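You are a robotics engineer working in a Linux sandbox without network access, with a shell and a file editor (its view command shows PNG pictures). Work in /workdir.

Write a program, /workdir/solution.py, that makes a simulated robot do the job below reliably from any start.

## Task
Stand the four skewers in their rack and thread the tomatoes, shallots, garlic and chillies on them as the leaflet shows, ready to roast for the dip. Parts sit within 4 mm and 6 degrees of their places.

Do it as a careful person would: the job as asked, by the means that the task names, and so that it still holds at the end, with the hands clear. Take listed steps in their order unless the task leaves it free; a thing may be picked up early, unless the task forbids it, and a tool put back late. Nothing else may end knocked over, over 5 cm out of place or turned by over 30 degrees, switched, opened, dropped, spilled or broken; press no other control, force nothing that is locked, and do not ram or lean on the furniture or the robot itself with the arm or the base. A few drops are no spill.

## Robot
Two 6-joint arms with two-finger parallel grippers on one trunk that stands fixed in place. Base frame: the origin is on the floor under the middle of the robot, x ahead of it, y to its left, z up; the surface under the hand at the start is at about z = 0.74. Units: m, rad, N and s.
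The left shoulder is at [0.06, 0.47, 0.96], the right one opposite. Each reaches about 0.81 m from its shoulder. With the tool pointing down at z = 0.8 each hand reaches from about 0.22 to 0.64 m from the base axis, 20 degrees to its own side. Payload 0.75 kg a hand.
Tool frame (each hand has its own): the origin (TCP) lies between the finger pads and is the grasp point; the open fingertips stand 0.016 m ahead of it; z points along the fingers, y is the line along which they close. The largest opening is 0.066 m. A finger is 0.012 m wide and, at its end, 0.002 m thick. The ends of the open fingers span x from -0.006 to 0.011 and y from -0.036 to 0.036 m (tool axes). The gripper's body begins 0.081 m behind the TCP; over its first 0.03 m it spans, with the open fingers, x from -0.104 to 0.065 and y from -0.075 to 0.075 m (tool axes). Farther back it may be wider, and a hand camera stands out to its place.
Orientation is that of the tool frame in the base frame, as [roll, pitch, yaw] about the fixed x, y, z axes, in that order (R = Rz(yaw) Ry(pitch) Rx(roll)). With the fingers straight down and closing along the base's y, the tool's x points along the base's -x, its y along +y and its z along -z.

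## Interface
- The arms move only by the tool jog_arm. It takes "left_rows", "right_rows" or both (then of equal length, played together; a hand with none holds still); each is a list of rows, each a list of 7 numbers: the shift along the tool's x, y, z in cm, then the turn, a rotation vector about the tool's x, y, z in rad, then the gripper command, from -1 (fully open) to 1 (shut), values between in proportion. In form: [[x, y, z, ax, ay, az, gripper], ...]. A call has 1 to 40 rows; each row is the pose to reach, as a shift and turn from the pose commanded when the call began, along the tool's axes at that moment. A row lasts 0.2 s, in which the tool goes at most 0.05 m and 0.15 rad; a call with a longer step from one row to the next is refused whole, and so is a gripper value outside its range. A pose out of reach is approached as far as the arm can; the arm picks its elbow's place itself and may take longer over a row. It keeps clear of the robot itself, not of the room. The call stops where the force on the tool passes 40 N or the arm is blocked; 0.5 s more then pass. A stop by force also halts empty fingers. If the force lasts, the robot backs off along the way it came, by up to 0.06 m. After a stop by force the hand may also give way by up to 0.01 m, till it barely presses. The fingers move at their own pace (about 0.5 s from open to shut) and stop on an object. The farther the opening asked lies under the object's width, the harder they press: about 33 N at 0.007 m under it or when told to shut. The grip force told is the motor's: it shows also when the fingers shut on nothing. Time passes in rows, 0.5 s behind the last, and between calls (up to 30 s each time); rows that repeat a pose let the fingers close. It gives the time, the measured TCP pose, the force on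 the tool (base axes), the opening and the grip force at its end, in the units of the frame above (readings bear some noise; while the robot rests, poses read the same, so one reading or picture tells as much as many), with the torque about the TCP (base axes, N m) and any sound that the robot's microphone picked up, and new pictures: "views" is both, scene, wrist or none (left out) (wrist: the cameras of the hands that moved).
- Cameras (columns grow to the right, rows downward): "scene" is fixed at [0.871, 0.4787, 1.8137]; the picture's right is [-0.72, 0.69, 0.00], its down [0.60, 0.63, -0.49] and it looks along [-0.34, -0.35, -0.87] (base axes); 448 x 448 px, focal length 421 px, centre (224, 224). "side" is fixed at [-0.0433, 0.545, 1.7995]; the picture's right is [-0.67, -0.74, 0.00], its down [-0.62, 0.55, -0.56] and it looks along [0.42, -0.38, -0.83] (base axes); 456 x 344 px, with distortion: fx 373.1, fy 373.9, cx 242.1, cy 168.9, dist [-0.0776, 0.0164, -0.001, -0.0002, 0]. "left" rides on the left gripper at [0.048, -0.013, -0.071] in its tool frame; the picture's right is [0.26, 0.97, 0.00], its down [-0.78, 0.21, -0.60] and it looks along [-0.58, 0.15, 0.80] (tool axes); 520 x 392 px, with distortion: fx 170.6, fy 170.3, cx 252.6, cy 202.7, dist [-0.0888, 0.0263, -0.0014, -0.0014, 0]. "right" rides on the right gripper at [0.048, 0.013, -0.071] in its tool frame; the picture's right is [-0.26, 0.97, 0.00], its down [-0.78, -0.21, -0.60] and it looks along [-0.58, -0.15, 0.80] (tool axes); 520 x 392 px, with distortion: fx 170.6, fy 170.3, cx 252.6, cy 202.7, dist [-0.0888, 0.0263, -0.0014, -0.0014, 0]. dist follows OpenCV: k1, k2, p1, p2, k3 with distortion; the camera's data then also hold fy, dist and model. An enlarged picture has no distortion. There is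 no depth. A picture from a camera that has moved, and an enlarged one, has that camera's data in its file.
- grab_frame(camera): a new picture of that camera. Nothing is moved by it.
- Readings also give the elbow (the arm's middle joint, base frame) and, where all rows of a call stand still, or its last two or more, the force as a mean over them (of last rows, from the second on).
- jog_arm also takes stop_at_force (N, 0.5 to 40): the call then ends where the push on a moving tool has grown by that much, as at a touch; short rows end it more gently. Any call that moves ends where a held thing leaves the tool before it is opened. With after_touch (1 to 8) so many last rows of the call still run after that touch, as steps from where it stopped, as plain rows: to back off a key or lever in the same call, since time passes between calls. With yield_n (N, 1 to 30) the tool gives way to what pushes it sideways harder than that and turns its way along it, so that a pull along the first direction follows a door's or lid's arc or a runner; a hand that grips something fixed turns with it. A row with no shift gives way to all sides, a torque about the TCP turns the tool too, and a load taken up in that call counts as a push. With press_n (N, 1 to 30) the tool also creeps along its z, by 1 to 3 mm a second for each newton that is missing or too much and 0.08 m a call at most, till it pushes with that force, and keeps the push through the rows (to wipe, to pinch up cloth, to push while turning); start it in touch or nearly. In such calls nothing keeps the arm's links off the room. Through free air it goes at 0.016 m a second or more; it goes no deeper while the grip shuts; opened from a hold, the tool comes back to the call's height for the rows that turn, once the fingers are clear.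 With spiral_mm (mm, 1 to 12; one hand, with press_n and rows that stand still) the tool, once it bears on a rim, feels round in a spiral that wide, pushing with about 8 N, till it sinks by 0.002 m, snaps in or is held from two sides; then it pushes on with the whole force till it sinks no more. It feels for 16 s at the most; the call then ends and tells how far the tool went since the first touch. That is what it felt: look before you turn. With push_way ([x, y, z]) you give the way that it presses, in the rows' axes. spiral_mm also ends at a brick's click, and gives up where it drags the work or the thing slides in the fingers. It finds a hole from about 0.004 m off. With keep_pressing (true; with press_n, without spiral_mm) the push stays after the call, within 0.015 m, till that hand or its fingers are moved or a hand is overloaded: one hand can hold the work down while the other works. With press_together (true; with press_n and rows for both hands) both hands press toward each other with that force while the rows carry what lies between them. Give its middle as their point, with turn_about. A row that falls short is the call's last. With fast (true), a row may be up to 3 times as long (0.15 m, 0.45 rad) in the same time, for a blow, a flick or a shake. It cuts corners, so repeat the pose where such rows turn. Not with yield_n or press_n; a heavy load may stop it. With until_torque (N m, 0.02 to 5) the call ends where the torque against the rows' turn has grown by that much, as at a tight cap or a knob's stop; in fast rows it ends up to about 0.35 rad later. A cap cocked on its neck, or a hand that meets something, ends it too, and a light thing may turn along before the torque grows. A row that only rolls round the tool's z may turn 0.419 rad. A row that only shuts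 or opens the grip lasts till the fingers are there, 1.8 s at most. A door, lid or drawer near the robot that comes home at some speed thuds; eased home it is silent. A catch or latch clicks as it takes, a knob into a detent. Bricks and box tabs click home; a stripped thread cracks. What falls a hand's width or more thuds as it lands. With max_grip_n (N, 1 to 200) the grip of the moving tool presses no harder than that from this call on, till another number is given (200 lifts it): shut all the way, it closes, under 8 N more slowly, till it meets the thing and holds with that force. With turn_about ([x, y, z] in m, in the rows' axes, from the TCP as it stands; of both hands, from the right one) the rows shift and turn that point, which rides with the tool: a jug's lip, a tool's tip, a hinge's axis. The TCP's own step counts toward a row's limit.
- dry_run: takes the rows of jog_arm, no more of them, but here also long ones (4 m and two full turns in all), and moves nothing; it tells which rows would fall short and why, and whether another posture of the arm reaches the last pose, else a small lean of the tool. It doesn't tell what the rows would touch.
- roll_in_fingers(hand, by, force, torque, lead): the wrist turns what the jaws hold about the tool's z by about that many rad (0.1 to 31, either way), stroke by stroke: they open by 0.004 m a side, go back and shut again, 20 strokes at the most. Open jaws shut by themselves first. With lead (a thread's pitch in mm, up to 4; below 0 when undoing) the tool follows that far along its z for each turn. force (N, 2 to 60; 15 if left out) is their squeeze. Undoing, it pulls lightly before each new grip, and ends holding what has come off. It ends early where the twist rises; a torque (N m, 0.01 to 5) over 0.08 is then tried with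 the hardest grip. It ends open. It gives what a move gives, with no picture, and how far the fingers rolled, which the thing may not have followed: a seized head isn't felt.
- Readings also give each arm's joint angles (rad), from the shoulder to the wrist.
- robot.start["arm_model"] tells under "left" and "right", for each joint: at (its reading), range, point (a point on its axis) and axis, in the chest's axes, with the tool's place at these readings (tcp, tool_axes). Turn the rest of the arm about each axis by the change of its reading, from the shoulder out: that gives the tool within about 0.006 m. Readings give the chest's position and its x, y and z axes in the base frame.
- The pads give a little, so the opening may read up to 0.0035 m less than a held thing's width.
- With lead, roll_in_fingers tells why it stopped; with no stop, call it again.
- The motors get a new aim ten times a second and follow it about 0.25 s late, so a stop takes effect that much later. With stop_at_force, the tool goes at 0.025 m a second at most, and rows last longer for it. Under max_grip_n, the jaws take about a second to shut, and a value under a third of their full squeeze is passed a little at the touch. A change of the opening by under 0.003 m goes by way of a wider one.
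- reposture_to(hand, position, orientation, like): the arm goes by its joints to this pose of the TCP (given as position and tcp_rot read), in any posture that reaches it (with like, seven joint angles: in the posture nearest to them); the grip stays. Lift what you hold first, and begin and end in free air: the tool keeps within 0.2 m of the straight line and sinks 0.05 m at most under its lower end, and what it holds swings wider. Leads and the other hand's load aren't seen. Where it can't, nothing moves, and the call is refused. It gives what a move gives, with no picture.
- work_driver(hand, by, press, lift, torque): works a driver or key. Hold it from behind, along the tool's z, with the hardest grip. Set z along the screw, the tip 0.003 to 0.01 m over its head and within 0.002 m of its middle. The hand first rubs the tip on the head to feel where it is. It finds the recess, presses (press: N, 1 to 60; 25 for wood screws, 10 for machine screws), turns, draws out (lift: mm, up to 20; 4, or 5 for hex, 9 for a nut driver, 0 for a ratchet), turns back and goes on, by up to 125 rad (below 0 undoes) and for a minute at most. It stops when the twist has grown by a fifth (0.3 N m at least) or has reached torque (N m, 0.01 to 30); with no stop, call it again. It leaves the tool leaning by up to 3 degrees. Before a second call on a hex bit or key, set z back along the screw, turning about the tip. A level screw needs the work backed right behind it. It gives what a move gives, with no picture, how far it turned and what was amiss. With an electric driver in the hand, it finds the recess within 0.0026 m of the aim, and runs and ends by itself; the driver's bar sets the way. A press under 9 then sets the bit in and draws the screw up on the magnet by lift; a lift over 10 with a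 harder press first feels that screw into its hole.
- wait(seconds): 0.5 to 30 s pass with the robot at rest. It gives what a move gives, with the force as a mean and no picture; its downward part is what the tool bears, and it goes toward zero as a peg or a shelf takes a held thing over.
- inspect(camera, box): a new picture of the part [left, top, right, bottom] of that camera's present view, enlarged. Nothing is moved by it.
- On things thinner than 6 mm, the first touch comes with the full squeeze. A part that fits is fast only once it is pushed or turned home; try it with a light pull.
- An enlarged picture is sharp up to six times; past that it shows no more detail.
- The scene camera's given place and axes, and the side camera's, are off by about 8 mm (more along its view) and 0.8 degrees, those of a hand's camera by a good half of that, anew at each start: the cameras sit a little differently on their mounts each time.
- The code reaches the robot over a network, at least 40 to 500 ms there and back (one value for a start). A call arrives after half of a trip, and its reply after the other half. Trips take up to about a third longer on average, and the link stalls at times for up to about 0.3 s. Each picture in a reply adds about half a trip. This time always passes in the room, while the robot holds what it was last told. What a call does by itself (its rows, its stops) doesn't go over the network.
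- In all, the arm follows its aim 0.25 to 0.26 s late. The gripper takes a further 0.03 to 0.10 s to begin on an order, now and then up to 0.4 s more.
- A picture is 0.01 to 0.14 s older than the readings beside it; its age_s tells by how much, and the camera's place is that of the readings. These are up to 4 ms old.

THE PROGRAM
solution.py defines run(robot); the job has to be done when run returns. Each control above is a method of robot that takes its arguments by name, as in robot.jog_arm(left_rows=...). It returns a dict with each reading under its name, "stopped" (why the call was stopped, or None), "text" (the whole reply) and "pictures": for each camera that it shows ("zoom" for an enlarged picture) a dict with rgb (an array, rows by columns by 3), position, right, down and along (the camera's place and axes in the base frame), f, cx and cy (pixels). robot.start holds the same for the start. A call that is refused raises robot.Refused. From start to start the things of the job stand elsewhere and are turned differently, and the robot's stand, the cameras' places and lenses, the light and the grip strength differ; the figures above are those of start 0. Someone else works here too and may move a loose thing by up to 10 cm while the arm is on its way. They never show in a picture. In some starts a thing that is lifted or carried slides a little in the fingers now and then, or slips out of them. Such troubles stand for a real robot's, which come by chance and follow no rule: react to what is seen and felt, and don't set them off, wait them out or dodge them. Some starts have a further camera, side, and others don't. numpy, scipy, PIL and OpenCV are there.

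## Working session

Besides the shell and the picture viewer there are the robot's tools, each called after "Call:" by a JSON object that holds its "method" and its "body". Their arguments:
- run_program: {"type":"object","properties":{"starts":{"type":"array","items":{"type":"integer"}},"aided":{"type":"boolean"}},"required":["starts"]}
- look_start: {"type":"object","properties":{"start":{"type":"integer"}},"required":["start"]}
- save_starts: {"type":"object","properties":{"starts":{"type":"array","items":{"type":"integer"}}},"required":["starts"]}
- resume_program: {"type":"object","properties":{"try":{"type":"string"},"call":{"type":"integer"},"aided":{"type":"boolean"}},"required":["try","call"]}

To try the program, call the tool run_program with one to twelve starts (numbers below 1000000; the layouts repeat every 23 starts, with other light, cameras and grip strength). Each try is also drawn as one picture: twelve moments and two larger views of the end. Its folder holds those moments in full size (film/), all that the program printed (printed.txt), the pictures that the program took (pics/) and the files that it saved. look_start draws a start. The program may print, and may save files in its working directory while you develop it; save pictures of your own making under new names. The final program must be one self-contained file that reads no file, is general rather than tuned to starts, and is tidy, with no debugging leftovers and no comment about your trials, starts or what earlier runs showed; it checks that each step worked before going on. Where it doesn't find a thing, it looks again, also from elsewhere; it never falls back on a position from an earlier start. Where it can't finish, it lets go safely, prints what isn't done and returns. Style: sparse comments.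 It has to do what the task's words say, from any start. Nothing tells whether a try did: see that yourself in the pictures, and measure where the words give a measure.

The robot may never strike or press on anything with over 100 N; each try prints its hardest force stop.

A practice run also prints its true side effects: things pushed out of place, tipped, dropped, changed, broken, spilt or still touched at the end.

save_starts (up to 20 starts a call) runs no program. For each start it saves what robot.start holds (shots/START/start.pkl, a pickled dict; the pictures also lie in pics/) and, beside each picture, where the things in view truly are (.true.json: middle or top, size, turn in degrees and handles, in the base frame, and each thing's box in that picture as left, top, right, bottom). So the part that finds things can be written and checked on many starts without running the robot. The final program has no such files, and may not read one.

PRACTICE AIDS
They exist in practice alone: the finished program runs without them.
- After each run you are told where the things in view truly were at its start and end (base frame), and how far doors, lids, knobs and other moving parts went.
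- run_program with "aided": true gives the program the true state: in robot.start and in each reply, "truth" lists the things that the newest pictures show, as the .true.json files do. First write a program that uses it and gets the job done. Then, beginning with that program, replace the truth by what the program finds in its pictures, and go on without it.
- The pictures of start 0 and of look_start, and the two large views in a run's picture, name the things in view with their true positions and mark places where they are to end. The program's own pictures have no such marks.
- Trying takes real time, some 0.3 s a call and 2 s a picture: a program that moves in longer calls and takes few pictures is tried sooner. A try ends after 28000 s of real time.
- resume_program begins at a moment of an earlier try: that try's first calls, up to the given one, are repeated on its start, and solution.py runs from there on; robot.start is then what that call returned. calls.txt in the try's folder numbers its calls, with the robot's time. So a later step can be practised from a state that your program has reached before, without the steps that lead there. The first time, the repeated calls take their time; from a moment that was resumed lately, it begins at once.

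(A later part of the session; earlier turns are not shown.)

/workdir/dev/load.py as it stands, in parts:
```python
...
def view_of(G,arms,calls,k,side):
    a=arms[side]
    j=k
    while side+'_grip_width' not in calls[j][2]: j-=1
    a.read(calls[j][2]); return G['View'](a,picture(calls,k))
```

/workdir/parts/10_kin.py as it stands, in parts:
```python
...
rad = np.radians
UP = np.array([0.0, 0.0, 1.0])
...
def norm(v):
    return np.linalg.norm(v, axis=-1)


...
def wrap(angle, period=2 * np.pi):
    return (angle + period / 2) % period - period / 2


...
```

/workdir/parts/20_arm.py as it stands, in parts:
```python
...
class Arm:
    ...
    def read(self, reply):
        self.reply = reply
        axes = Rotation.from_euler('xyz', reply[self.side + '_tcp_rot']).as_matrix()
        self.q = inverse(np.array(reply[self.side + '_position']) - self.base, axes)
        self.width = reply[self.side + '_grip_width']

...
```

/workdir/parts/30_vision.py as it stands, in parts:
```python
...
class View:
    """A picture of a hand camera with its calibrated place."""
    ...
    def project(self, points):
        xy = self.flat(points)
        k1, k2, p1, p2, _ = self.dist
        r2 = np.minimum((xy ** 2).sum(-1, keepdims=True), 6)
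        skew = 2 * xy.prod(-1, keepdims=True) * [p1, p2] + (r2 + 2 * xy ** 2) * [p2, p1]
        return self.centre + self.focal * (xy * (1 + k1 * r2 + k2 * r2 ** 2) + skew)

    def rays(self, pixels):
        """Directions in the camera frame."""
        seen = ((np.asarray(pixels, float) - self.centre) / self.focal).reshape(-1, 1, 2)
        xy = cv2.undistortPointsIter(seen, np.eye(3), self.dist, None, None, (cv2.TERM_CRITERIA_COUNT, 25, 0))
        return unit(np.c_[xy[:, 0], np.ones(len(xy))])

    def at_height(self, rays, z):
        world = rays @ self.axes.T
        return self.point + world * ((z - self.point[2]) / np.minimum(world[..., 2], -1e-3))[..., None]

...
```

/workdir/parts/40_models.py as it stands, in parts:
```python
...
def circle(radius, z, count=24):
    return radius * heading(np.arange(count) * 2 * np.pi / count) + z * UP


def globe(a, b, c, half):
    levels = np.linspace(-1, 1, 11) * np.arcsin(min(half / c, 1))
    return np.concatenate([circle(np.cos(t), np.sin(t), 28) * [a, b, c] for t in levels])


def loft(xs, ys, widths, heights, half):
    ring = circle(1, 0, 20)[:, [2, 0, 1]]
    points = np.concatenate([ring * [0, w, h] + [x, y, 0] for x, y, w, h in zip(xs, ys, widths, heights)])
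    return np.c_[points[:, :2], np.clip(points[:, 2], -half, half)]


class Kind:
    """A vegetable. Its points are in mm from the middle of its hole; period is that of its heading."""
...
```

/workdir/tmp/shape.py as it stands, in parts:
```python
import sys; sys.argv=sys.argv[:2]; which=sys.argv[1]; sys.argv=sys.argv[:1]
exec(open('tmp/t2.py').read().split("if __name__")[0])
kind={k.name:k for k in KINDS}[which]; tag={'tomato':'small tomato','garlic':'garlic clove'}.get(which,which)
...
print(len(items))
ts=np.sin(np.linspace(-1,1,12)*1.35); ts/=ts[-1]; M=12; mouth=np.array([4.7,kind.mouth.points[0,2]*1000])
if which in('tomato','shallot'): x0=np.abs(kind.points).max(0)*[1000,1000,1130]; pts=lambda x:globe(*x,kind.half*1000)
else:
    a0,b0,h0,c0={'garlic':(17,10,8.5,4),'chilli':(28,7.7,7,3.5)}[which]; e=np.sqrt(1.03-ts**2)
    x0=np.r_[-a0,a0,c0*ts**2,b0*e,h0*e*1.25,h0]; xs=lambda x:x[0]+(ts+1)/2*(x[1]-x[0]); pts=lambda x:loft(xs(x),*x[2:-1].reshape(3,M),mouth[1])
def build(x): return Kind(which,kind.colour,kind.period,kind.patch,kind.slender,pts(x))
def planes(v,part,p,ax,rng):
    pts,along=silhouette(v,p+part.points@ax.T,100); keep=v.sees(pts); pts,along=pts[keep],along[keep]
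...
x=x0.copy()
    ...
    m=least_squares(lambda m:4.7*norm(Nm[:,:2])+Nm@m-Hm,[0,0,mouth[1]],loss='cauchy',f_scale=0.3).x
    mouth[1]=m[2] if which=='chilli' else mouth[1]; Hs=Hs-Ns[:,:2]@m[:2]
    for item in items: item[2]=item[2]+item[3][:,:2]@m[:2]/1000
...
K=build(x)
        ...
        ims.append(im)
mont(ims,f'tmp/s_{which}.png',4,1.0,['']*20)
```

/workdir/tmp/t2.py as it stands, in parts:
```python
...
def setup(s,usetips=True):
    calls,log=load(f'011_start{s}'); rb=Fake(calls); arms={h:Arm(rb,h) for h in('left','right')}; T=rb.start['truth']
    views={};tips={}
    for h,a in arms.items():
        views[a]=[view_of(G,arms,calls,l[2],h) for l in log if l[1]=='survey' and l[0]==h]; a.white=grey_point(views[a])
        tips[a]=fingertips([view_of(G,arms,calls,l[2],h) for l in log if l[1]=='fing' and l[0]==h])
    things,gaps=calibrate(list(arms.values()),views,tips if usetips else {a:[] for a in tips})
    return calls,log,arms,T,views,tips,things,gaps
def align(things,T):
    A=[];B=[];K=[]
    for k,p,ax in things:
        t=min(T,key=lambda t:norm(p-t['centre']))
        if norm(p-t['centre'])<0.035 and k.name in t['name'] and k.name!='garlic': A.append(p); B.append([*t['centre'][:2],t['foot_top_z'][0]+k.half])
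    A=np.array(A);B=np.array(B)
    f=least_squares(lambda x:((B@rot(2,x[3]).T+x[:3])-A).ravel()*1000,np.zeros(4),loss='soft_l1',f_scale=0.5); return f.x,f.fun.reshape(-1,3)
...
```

View /workdir/tmp/a.png

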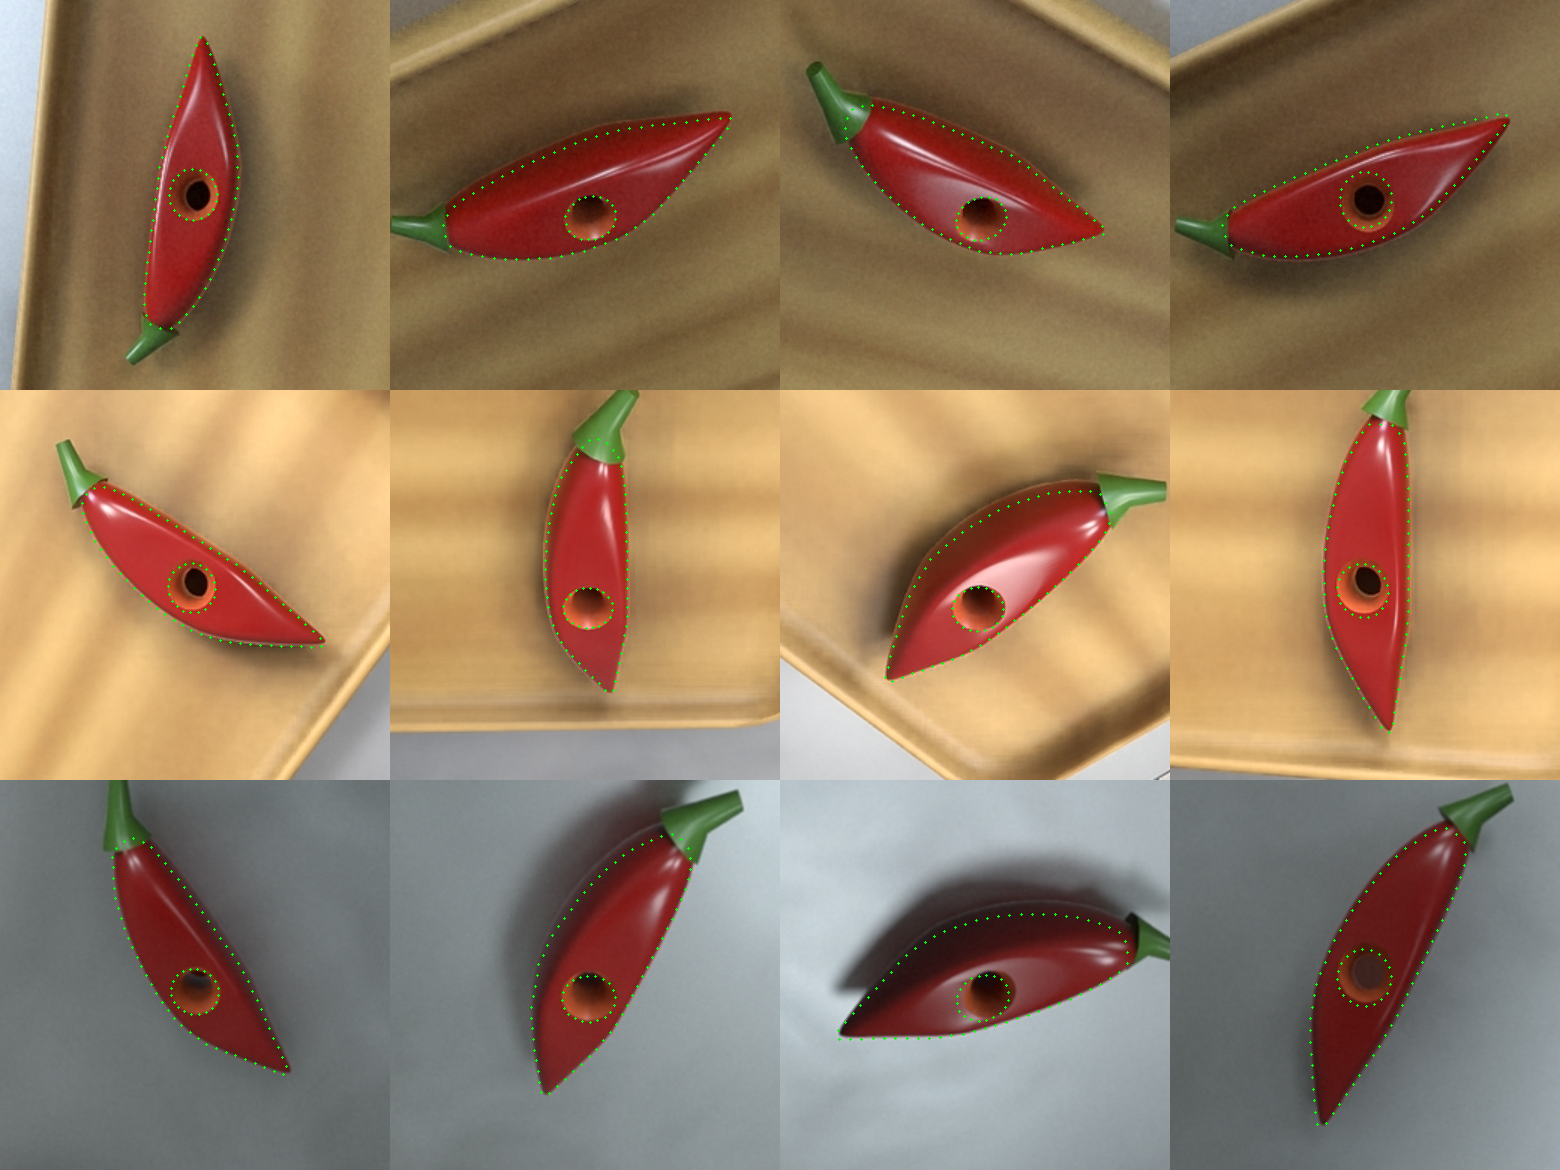

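```bash
cd /workdir
python3 - <<'E'
s=open('tmp/shape.py').read()
s=s.replace("which=sys.argv[1]; sys.argv=sys.argv[:1]","which,HH=sys.argv[1].split(':'); HH=float(HH); sys.argv=sys.argv[:1]")
s=s.replace("mouth=np.array([4.7,kind.mouth.points[0,2]*1000])","mouth=np.array([4.7,HH])").replace("mouth[1]=m[2] if which=='chilli' else mouth[1]; ","")
s=s.replace("'chilli':(28,7.7,7,3.5)","'chilli':(28,7.7,HH,3.5)").replace("h0*e*1.25,h0]","h0*e*1.25,0.5]")
s=s.replace("pts=lambda x:loft(xs(x),*x[2:-1].reshape(3,M),mouth[1])","pts=lambda x:(lambda p:p+UP*(x[-1]*(p[:,:1]/28)**2))(loft(xs(x),*x[2:-1].reshape(3,M),mouth[1]))")
s=s.replace("def build(x): return Kind(which,kind.colour,kind.period,kind.patch,kind.slender,pts(x))","def build(x):\n    K=Kind(which,kind.colour,kind.period,kind.patch,kind.slender,pts(x)); K.mouth=Part(circle(0.0047,HH/1000),None,20); return K")
s=s.replace("f'tmp/s_{which}.png'","f'tmp/s_{which}{HH}.png'")
open('tmp/shape.py','w').write(s)
E
export OMP_NUM_THREADS=1; (python3 tmp/shape.py chilli:8.5 > tmp/g.txt 2>&1) & python3 tmp/shape.py chilli:7.75 2>&1 | tail -30; wait; cat tmp/g.txt; python3 -c "
import cv2,numpy as np
cv2.imwrite('tmp/a.png',np.vstack([cv2.imread('tmp/s_chilli%s.png'%k)[780:] for k in (7.75,8.5)]))"
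```

```text
14
1 score 0.53 min 0.46 res [0.4  1.56] mouth [-0.17 -0.02  6.93] size [54.7 15.8 15.7]
4 score 0.69 min 0.58 res [0.14 0.52] mouth [ 0.02 -0.01  7.64] size [56.  16.  15.5]
9 score 0.72 min 0.58 res [0.11 0.31] mouth [-0.   -0.03  7.66] size [56.1 16.1 15.5]
chilli mouth [4.7  7.75] z [ 4.6  6.6  6.7  7.1  9.1  9.4 10.1 10.5 10.6 11.4 12.2 12.8 13.1 13.4]
[-27.5, -25.2, -21.2, -16.0, -9.8, -3.0, 4.0, 10.9, 17.1, 22.3, 26.2, 28.6],
[2.0, 2.8, 1.8, 1.0, -1.3, -2.3, 0.1, 0.6, 1.7, 2.5, 3.7, 4.3],
[1.3, 3.9, 5.5, 6.6, 6.0, 5.7, 7.9, 6.9, 4.9, 3.0, 1.5, 0.5],
[3.9, 5.6, 7.4, 10.5, 11.0, 11.8, 13.0, 10.8, 6.5, 4.2, 1.9, 0.6],
0.14
14
1 score 0.52 min 0.48 res [0.35 1.47] mouth [-0.38  0.17  7.13] size [55.4 15.3 17. ]
4 score 0.65 min 0.54 res [0.16 0.51] mouth [ 0.04 -0.02  8.12] size [55.7 15.8 17.2]
9 score 0.67 min 0.56 res [0.14 0.43] mouth [ 0.   -0.    8.28] size [55.6 16.  17.3]
chilli mouth [4.7 8.5] z [ 4.1  6.1  6.2  6.5  8.5  9.   9.4 10.  10.1 10.9 11.8 12.3 12.4 12.9]
[-27.2, -24.8, -21.0, -15.8, -9.6, -2.9, 4.1, 10.9, 17.0, 22.2, 26.1, 28.4],
[2.3, 2.9, 1.8, 0.5, -0.5, 2.1, -0.1, 0.1, 1.8, 2.7, 3.6, 4.2],
[2.0, 3.7, 5.6, 6.1, 6.9, 5.7, 8.0, 6.3, 4.8, 3.2, 1.6, 0.5],
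[4.0, 5.8, 7.8, 9.6, 11.8, 13.0, 13.6, 9.7, 6.8, 4.5, 2.2, 0.4],
1.03
```

View /workdir/tmp/a.png

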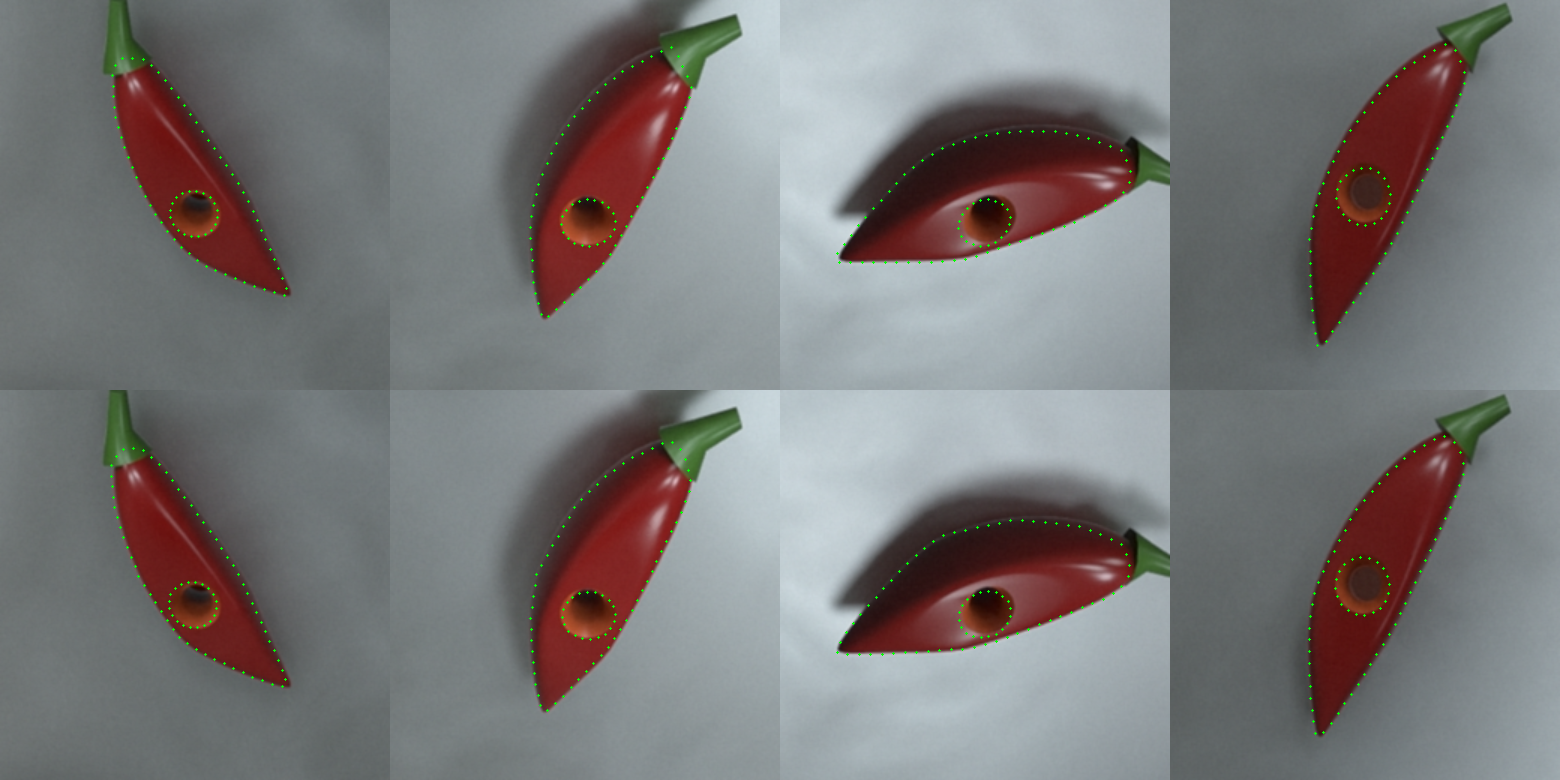

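```bash
cd /workdir
cat > parts/41_shapes.py <<'E'
TOMATO = Kind('tomato', is_red, 0, (14.5, 22.5), (1, 1.3), globe(20, 20, 19.7, 16.5))
SHALLOT = Kind('shallot', is_purple, np.pi, (9, 16), (1, 1.5), globe(15.45, 14, 15.3, 13.5))
GARLIC = Kind('garlic', is_cream, 2 * np.pi, (7.5, 13.5), (1, 2.1), loft(
    [-16.7, -15.3, -12.9, -9.8, -6.1, -2.1, 2.1, 6.2, 9.9, 13.0, 15.3, 16.7],
    [3.9, 3.3, 2.3, 1.4, 0.4, 0.1, -0.2, 0.5, 1.0, 2.0, 3.1, 3.8],
    [2.0, 4.4, 6.6, 8.3, 9.3, 10.1, 9.8, 8.9, 6.1, 4.0, 2.2, 0.9],
    [2.4, 5.1, 7.5, 9.8, 11.4, 12.5, 12.8, 10.4, 7.3, 4.8, 2.7, 1.2], 8.5))
CHILLI = Kind('chilli', is_red, 2 * np.pi, (8, 15.5), (1.45, 4.6), loft(
    [-27.3, -24.9, -21.0, -16.0, -9.7, -3.0, 4.0, 10.9, 17.0, 22.3, 26.2, 28.6],
    [3.4, 3.4, 2.5, 1.5, 0.5, 0.0, 0.0, 0.2, 1.1, 1.9, 2.8, 3.3],
    [1.8, 3.9, 5.5, 6.6, 7.4, 7.9, 7.9, 6.8, 4.9, 3.0, 1.5, 0.5],
    [3.9, 5.7, 7.6, 9.8, 11.3, 12.5, 13.0, 10.3, 6.6, 4.3, 2.0, 0.5], 8.0))
KINDS = TOMATO, SHALLOT, GARLIC, CHILLI
E
cat > tmp/t3.py <<'E'
import sys; off=float(sys.argv[1]); sys.argv=sys.argv[:1]
exec(open('tmp/t2.py').read().split("if __name__")[0])
_i=View.__init__
def ini(s,a,p,q=None):
    _i(s,a,p,q)
    if 'dist' in p: s.centre=s.centre+off
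View.__init__=ini
R=[];Z={k.name:[] for k in KINDS};Y=[]
for s in (0,2,3,5,8,12,14,18):
    calls,log,arms,T,views,tips,things,gaps=setup(s); x,e=align(things,T)
    print(s,[sum(t[0] is k for t in things) for k in KINDS],len(gaps),'gap',np.round(np.percentile(gaps,[50,90])*1000,2),'align',np.round(x*1000,1),'rms',np.round(e.std(0),2),np.round(e[:,2],1))
    for k,p,ax in things:
        t=min(T,key=lambda t:norm(p-t['centre']))
        if k.name in t['name'] and norm(p-t['centre'])<0.03 and k.period: Y.append((k.name[0],round(np.degrees(wrap(np.arctan2(ax[1,0],ax[0,0])-x[3]-rad(t['yaw']),k.period)))))
    for l in log:
        if l[1] in('small tomato','shallot','garlic clove','chilli') and s not in(3,):
            z=view_of(G,arms,calls,l[2],l[0]); v=view_of(G,arms,calls,l[2]-1,l[0]); P=z.at_height(z.rays([[260,196]])[0],0.75)
            k,p,ax=min([t for t in things if t[0].name in l[1]],key=lambda t:norm(t[1]-P))
            a=fit([z],[k.body,k.mouth],p,ax,[0.002]*3+[0.003,0.003,0.05]); b=fit([v],[k.body],a.point,a.axes,[0.001]*3+[0.003]*3)
            Z[k.name].append(np.r_[(a.point-p)@v.axes*1000,a.score]); R.append(v.project(a.point)-v.project(b.point))
print('zoom-raw px',np.median(R,0),np.std(R,0))
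for k in Z: print(k,'zoom fit - map in cam axes',np.round(np.mean(Z[k],0),2),np.round(np.std(Z[k],0),2))
print(' '.join('%s%d'%y for y in sorted(Y)))
E
export OMP_NUM_THREADS=1; python3 tmp/t3.py 0
```

```text
0 [4, 4, 4, 4] 111 gap [0.28 0.68] align [-0.1  0.3 -0.2 -0.6] rms [0.38 0.52 0.88] [-1.1 -1.5  0.4 -0.6 -0.2  0.7  0.6  1.2]
2 [4, 4, 4, 4] 119 gap [0.34 0.69] align [ 3.2 -1.6  0.5 17.6] rms [0.36 0.32 0.91] [-0.5 -0.1  0.7  0.7  0.1 -1.3 -1.5  1.2]
3 [4, 4, 4, 4] 122 gap [0.25 0.64] align [ 6.8 -0.5  0.6 -5.6] rms [0.21 0.25 1.52] [ 0.4  0.2  0.2 -0.4  1.  -4.3  0.1 -0.5]
5 [4, 4, 4, 4] 123 gap [0.3  0.99] align [ 2.   1.2  1.5 -2.5] rms [0.39 0.63 0.8 ] [-0.5  0.3  0.5 -0.6 -1.8  0.   1.1  0.1]
8 [4, 4, 4, 4] 106 gap [0.33 0.77] align [ 0.7 -0.4  0.5 -3.4] rms [0.13 0.94 1.13] [ 0.9 -2.   1.   0.3  0.5 -0.1 -2.  -1. ]
12 [4, 4, 4, 4] 136 gap [0.36 0.9 ] align [-5.5 -1.5  2.1  0.3] rms [0.59 0.4  1.5 ] [ 0.8  0.4  1.6 -0.4 -1.   2.4 -1.7 -2.2]
14 [4, 4, 4, 4] 106 gap [0.32 0.69] align [ 7.8 -1.8  1.2 10. ] rms [0.44 0.66 0.35] [ 0.3  0.6 -0.6 -0.3 -0.1  0.2 -0.1 -0. ]
18 [4, 4, 4, 4] 102 gap [0.3  0.74] align [-2.3  2.1 -0.3 -7.5] rms [0.19 0.45 1.4 ] [-1.6 -2.  -0.2  0.3  0.5 -1.1  2.3  1.5]
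zoom-raw px [0.1098 0.0954] [0.2404 0.259 ]
tomato zoom fit - map in cam axes [ 0.37  0.33 -0.28  0.91] [0.41 0.62 0.66 0.12]
shallot zoom fit - map in cam axes [ 0.35  0.28 -0.39  0.89] [0.27 0.54 0.65 0.13]
garlic zoom fit - map in cam axes [ 0.33  0.02 -0.13  0.93] [0.45 0.81 0.78 0.06]
chilli zoom fit - map in cam axes [ 0.2   0.36 -1.16  0.89] [0.67 0.88 1.1  0.12]
g-160 g-4 g-1 g0 g0 g0 g0 g0 g1 g1 g1 g1 g1 g1 g1 g1 g2 g2 g2 g2 g3 g3 g4 g5 s-15 s-12 s-8 s-8 s-8 s-7 s-6 s-4 s-3 s-2 s-1 s0 s1 s3 s3 s3 s4 s4 s4 s5 s5 s6 s6 s7 s8 s9 s9 s9 s12 s12 s28 s52
```

```bash
cd /workdir && ls && ls parts dev tmp tools runs
```

```text
dev
parts
pics
runs
shots
solution.py
start0
tmp
tools
dev:
load.py
rec.py

parts:
10_kin.py
20_arm.py
30_vision.py
40_models.py
41_shapes.py
50_calib.py

runs:
002_start0
003_start5
004_start0
005_start0
006_start0
007_start0
008_start0
009_start0
009_start12
009_start6
009_start9
010_start9
011_start0
011_start12
011_start14
011_start18
011_start2
011_start3
011_start5
011_start8

tmp:
a.png
b.png
c.png
cal.py
cal2.py
col.py
e1.py
e2.py
e3.py
e4.py
e5.py
e6.py
g.txt
rect.py
s_chilli.png
s_chilli7.75.png
s_chilli8.5.png
s_garlic.png
s_shallot.png
s_tomato.png
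shape.py
shape_chilli.pkl
shape_garlic.pkl
shape_shallot.pkl
shape_tomato.pkl
show.py
stat.py
t1.py
t2.py
t3.py

tools:
lib0.py
mont.py
```

```bash
cd /workdir && cat parts/10_kin.py parts/20_arm.py
```

```text
from collections import namedtuple
from functools import cached_property

import cv2
import numpy as np
from scipy.optimize import least_squares
from scipy.spatial.transform import Rotation

rad = np.radians
UP = np.array([0.0, 0.0, 1.0])


class Trouble(Exception):
    """A step did not work out."""


def norm(v):
    return np.linalg.norm(v, axis=-1)


def unit(v):
    return v / norm(v)[..., None]


def wrap(angle, period=2 * np.pi):
    return (angle + period / 2) % period - period / 2


def heading(angle):
    return np.stack([np.cos(angle), np.sin(angle), np.zeros_like(angle)], -1)


def rot(axis, angle):
    angle = np.asarray(angle, float)
    i, j = (axis + 1) % 3, (axis + 2) % 3
    m = np.zeros(angle.shape + (3, 3))
    m[..., axis, axis] = 1
    m[..., i, i] = m[..., j, j] = np.cos(angle)
    m[..., j, i] = np.sin(angle)
    m[..., i, j] = -np.sin(angle)
    return m


def expm(vector):
    return Rotation.from_rotvec(vector).as_matrix()


def logm(matrix):
    return Rotation.from_matrix(matrix).as_rotvec()


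def tool_axes(azimuth, tilt, lean=0.0):
    """Fingers down, tipped towards the azimuth by tilt and across it by lean."""
    return rot(2, azimuth) @ rot(0, lean) @ rot(1, np.pi - np.asarray(tilt))


# Arm kinematics, from the shoulder.
UPPER_ARM, FOREARM, HAND, BEND = 0.3059, 0.300, 0.1997, 0.1963
JOINT_MIN = np.array([-3.04, -1.80, 0.24, -3.04, 0.03, -3.04])
JOINT_MAX = np.array([3.04, 1.218, 3.09, 3.04, 2.19, 3.04])
JOINT_SPARE = np.array([0.1, 0.03, 0.17, 0.1, 0.17, 0.1])


def forward(q):
    waist = rot(2, q[..., 0])
    fore = waist @ rot(1, q[..., 1] + q[..., 2])
    axes = fore @ rot(2, q[..., 3]) @ rot(1, q[..., 4]) @ rot(2, q[..., 5])
    upper = waist @ rot(1, q[..., 1] + BEND)
    return upper[..., 2] * UPPER_ARM + fore[..., 2] * FOREARM + axes[..., 2] * HAND, axes


def inverse(point, axes):
    wrist = point - HAND * axes[..., 2]
    waist = np.arctan2(wrist[..., 1], wrist[..., 0])
    cosine = (norm(wrist) ** 2 - UPPER_ARM ** 2 - FOREARM ** 2) / (2 * UPPER_ARM * FOREARM)
    elbow = np.arccos(np.clip(cosine, -1, 1))
    upper = np.arctan2(norm(wrist[..., :2]), wrist[..., 2]) - np.arctan2(
        FOREARM * np.sin(elbow), UPPER_ARM + FOREARM * np.cos(elbow))
    m = np.swapaxes(rot(2, waist) @ rot(1, upper + elbow), -1, -2) @ axes
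    return np.stack([waist, upper - BEND, elbow + BEND, np.arctan2(m[..., 1, 2], m[..., 0, 2]),
                     np.arccos(np.clip(m[..., 2, 2], -1, 1)), np.arctan2(m[..., 2, 1], -m[..., 2, 0])], -1)


# Joint friction and sag, in rad at a typical load.
FRICTION = np.array([3.5, 19.0, 9.0, 3.8, 4.8, 4.2]) / 1000
SAG = np.array([0.0, -22.5, -6.0, 0.0, 0.0, 0.0]) / 1000
WIDEST = 0.0661
FINGERTIP = np.array([0.009, 0.0, 0.0146])


def joint_loads(q):
    elbow = UPPER_ARM * np.sin(q[..., 1] + BEND)
    fore = FOREARM * np.sin(q[..., 1] + q[..., 2])
    tip = norm(forward(q)[0][..., :2])
    loads = np.ones(q.shape)
    loads[..., 1] = (2.5 * elbow + 1.5 * fore + tip) / 1.225
    loads[..., 2] = (1.5 * fore + tip - elbow) / 0.75
    return loads


class Arm:
    """One arm. Poses are true ones: its errors are learnt by calibrate()."""

    def __init__(self, robot, side):
        self.robot, self.side = robot, side
        start = robot.start
        self.base = np.array(start['arm_model'][side]['point'][1]) + start['chest position']
        self.errors = np.zeros(15)
        self.white = np.zeros(2)
        self.lag_error = np.zeros((2, 6))
        self.opening = WIDEST
        self.read(start)
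        self.sent = self.q.copy()
        picture = start['pictures'][side]
        point, axes = forward(self.q)
        self.mount = axes.T @ (picture['position'] - point - self.base), axes.T @ picture_axes(picture)

    def read(self, reply):
        self.reply = reply
        axes = Rotation.from_euler('xyz', reply[self.side + '_tcp_rot']).as_matrix()
        self.q = inverse(np.array(reply[self.side + '_position']) - self.base, axes)
        self.width = reply[self.side + '_grip_width']

    def pose(self, q=None):
        point, axes = forward((self.q if q is None else q) + self.errors[:6])
        return point + self.base + self.errors[6:9], axes

    def joints(self, point, axes):
        return inverse(point - self.base - self.errors[6:9], axes) - self.errors[:6]

    def eye(self):
        """The camera's place and axes in the tool frame."""
        return self.mount[0] + self.errors[9:12], expm(self.errors[12:]) @ self.mount[1]

    def spare(self, point, axes):
        """How far the pose lies inside the joint ranges; 1 is comfortable, 0 the limit."""
        q = self.joints(point, axes)
        return (np.minimum(q - JOINT_MIN, JOINT_MAX - q) / JOINT_SPARE).min(-1)

    def resync(self):
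        point, axes = forward(self.q + SAG * joint_loads(self.q))
        self.sent = inverse(point, axes)
        self.read(self.robot.reposture_to(
            hand=self.side, position=(point + self.base).tolist(),
            orientation=Rotation.from_matrix(axes).as_euler('xyz').tolist(),
            like=list(self.reply[self.side + '_joint angles'])))

    def send(self, aims, **options):
        """Plays joint aims as rows; returns why it was stopped, or None."""
        path = [self.sent]
        for aim in np.clip(aims, JOINT_MIN, JOINT_MAX):
            (a, b), (first, second) = forward(np.array([path[-1], aim]))
            count = int(max(norm(b - a) / 0.042, norm(logm(first.T @ second)) / 0.135)) + 1
            path.extend(np.linspace(path[-1], aim, count + 1)[1:])
        grip = float(np.clip(1 - 2 * self.opening / WIDEST, -1, 1))
        for k in range(0, len(path) - 1, 40):
            part = np.array(path[k:k + 41])
            points, axes = forward(part)
            rows = np.c_[100 * (points[1:] - points[0]) @ axes[0], logm(axes[0].T @ axes[1:]),
                         np.full(len(part) - 1, grip)]
            self.read(self.robot.jog_arm(**{self.side + '_rows': rows.tolist()}, **options))
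            self.sent = part[-1]
            if self.reply['stopped']:
                self.sent = self.q.copy()
                return self.reply['stopped']
        return None

    def follow(self, path, **options):
        """Moves along joint readings, leading each joint by its friction."""
        path = np.vstack([self.q, path])
        way = np.zeros(path.shape)
        for k in range(1, len(path)):
            ahead = path[min(k + 1, len(path) - 1)] - path[k - 1]
            way[k] = np.clip(way[k - 1] + ahead / 0.0015, -1, 1)
        loads = joint_loads(path)
        lead = loads * SAG + np.abs(loads) * FRICTION * way
        learnt = np.maximum(way, 0) * self.lag_error[1] + np.maximum(-way, 0) * self.lag_error[0]
        aims = path + lead + learnt
        stopped = self.send(aims[[*range(1, len(path)), -1]], **options)
        if not stopped:
            moved = (np.abs(way[-1]) == 1) & (way[-1] * (self.q - path[0]) > 0.001)
            for joint in np.flatnonzero(moved):
                seen = np.clip(self.sent[joint] - self.q[joint] - lead[-1, joint], -0.008, 0.008)
                row = self.lag_error[int(way[-1, joint] > 0)]
                row[joint] += 0.4 * (seen - row[joint])
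        return stopped

    def line(self, point, axes, step=0.03):
        """Joint path along a straight line."""
        start, start_axes = self.pose()
        turn = logm(start_axes.T @ axes)
        count = int(max(norm(point - start) / step, norm(turn) / 0.1)) + 1
        t = np.linspace(0, 1, count + 1)[1:, None]
        return self.joints(start + t * (point - start), start_axes @ expm(t * turn))

    def move(self, point, axes, step=0.03, **options):
        return self.follow(self.line(point, axes, step), **options)

    def settle(self, point, axes, tolerance=0.001, tries=6):
        """Corrects until the tool is within tolerance; returns what is left."""
        for attempt in range(tries + 1):
            here, here_axes = self.pose()
            left = max(norm((here - point) * [1, 1, 0.6]), 0.04 * norm(logm(here_axes.T @ axes)))
            if left < tolerance or attempt == tries or self.move(point, axes):
                return left

    def rest(self, rows=1, **options):
        """Holds still with no push on the joints, so that they don't creep."""
        return self.send([self.q + SAG * joint_loads(self.q)] * rows, **options)

    def set_opening(self, opening, **options):
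        self.opening = opening
        return self.rest(3, **options)

    def look(self, point=None, span=0.1):
        """A picture; with a point, enlarged to show that span around it."""
        if point is None:
            return View(self, self.robot.grab_frame(camera=self.side)['pictures'][self.side])
        whole = View(self, self.robot.start['pictures'][self.side], self.q)
        ring = whole.project(point + span / 2 * heading(np.arange(8) * np.pi / 4) @ whole.axes.T)
        low, high = ring.min(0), ring.max(0)
        half = whole.size / 2 * np.clip(((high - low) / whole.size).max(), 1 / 6, 1)
        middle = np.clip((low + high) / 2, half, whole.size - half)
        box = np.round(np.r_[middle - half, middle + half]).astype(int).tolist()
        return View(self, self.robot.inspect(camera=self.side, box=box)['pictures']['zoom'])
```

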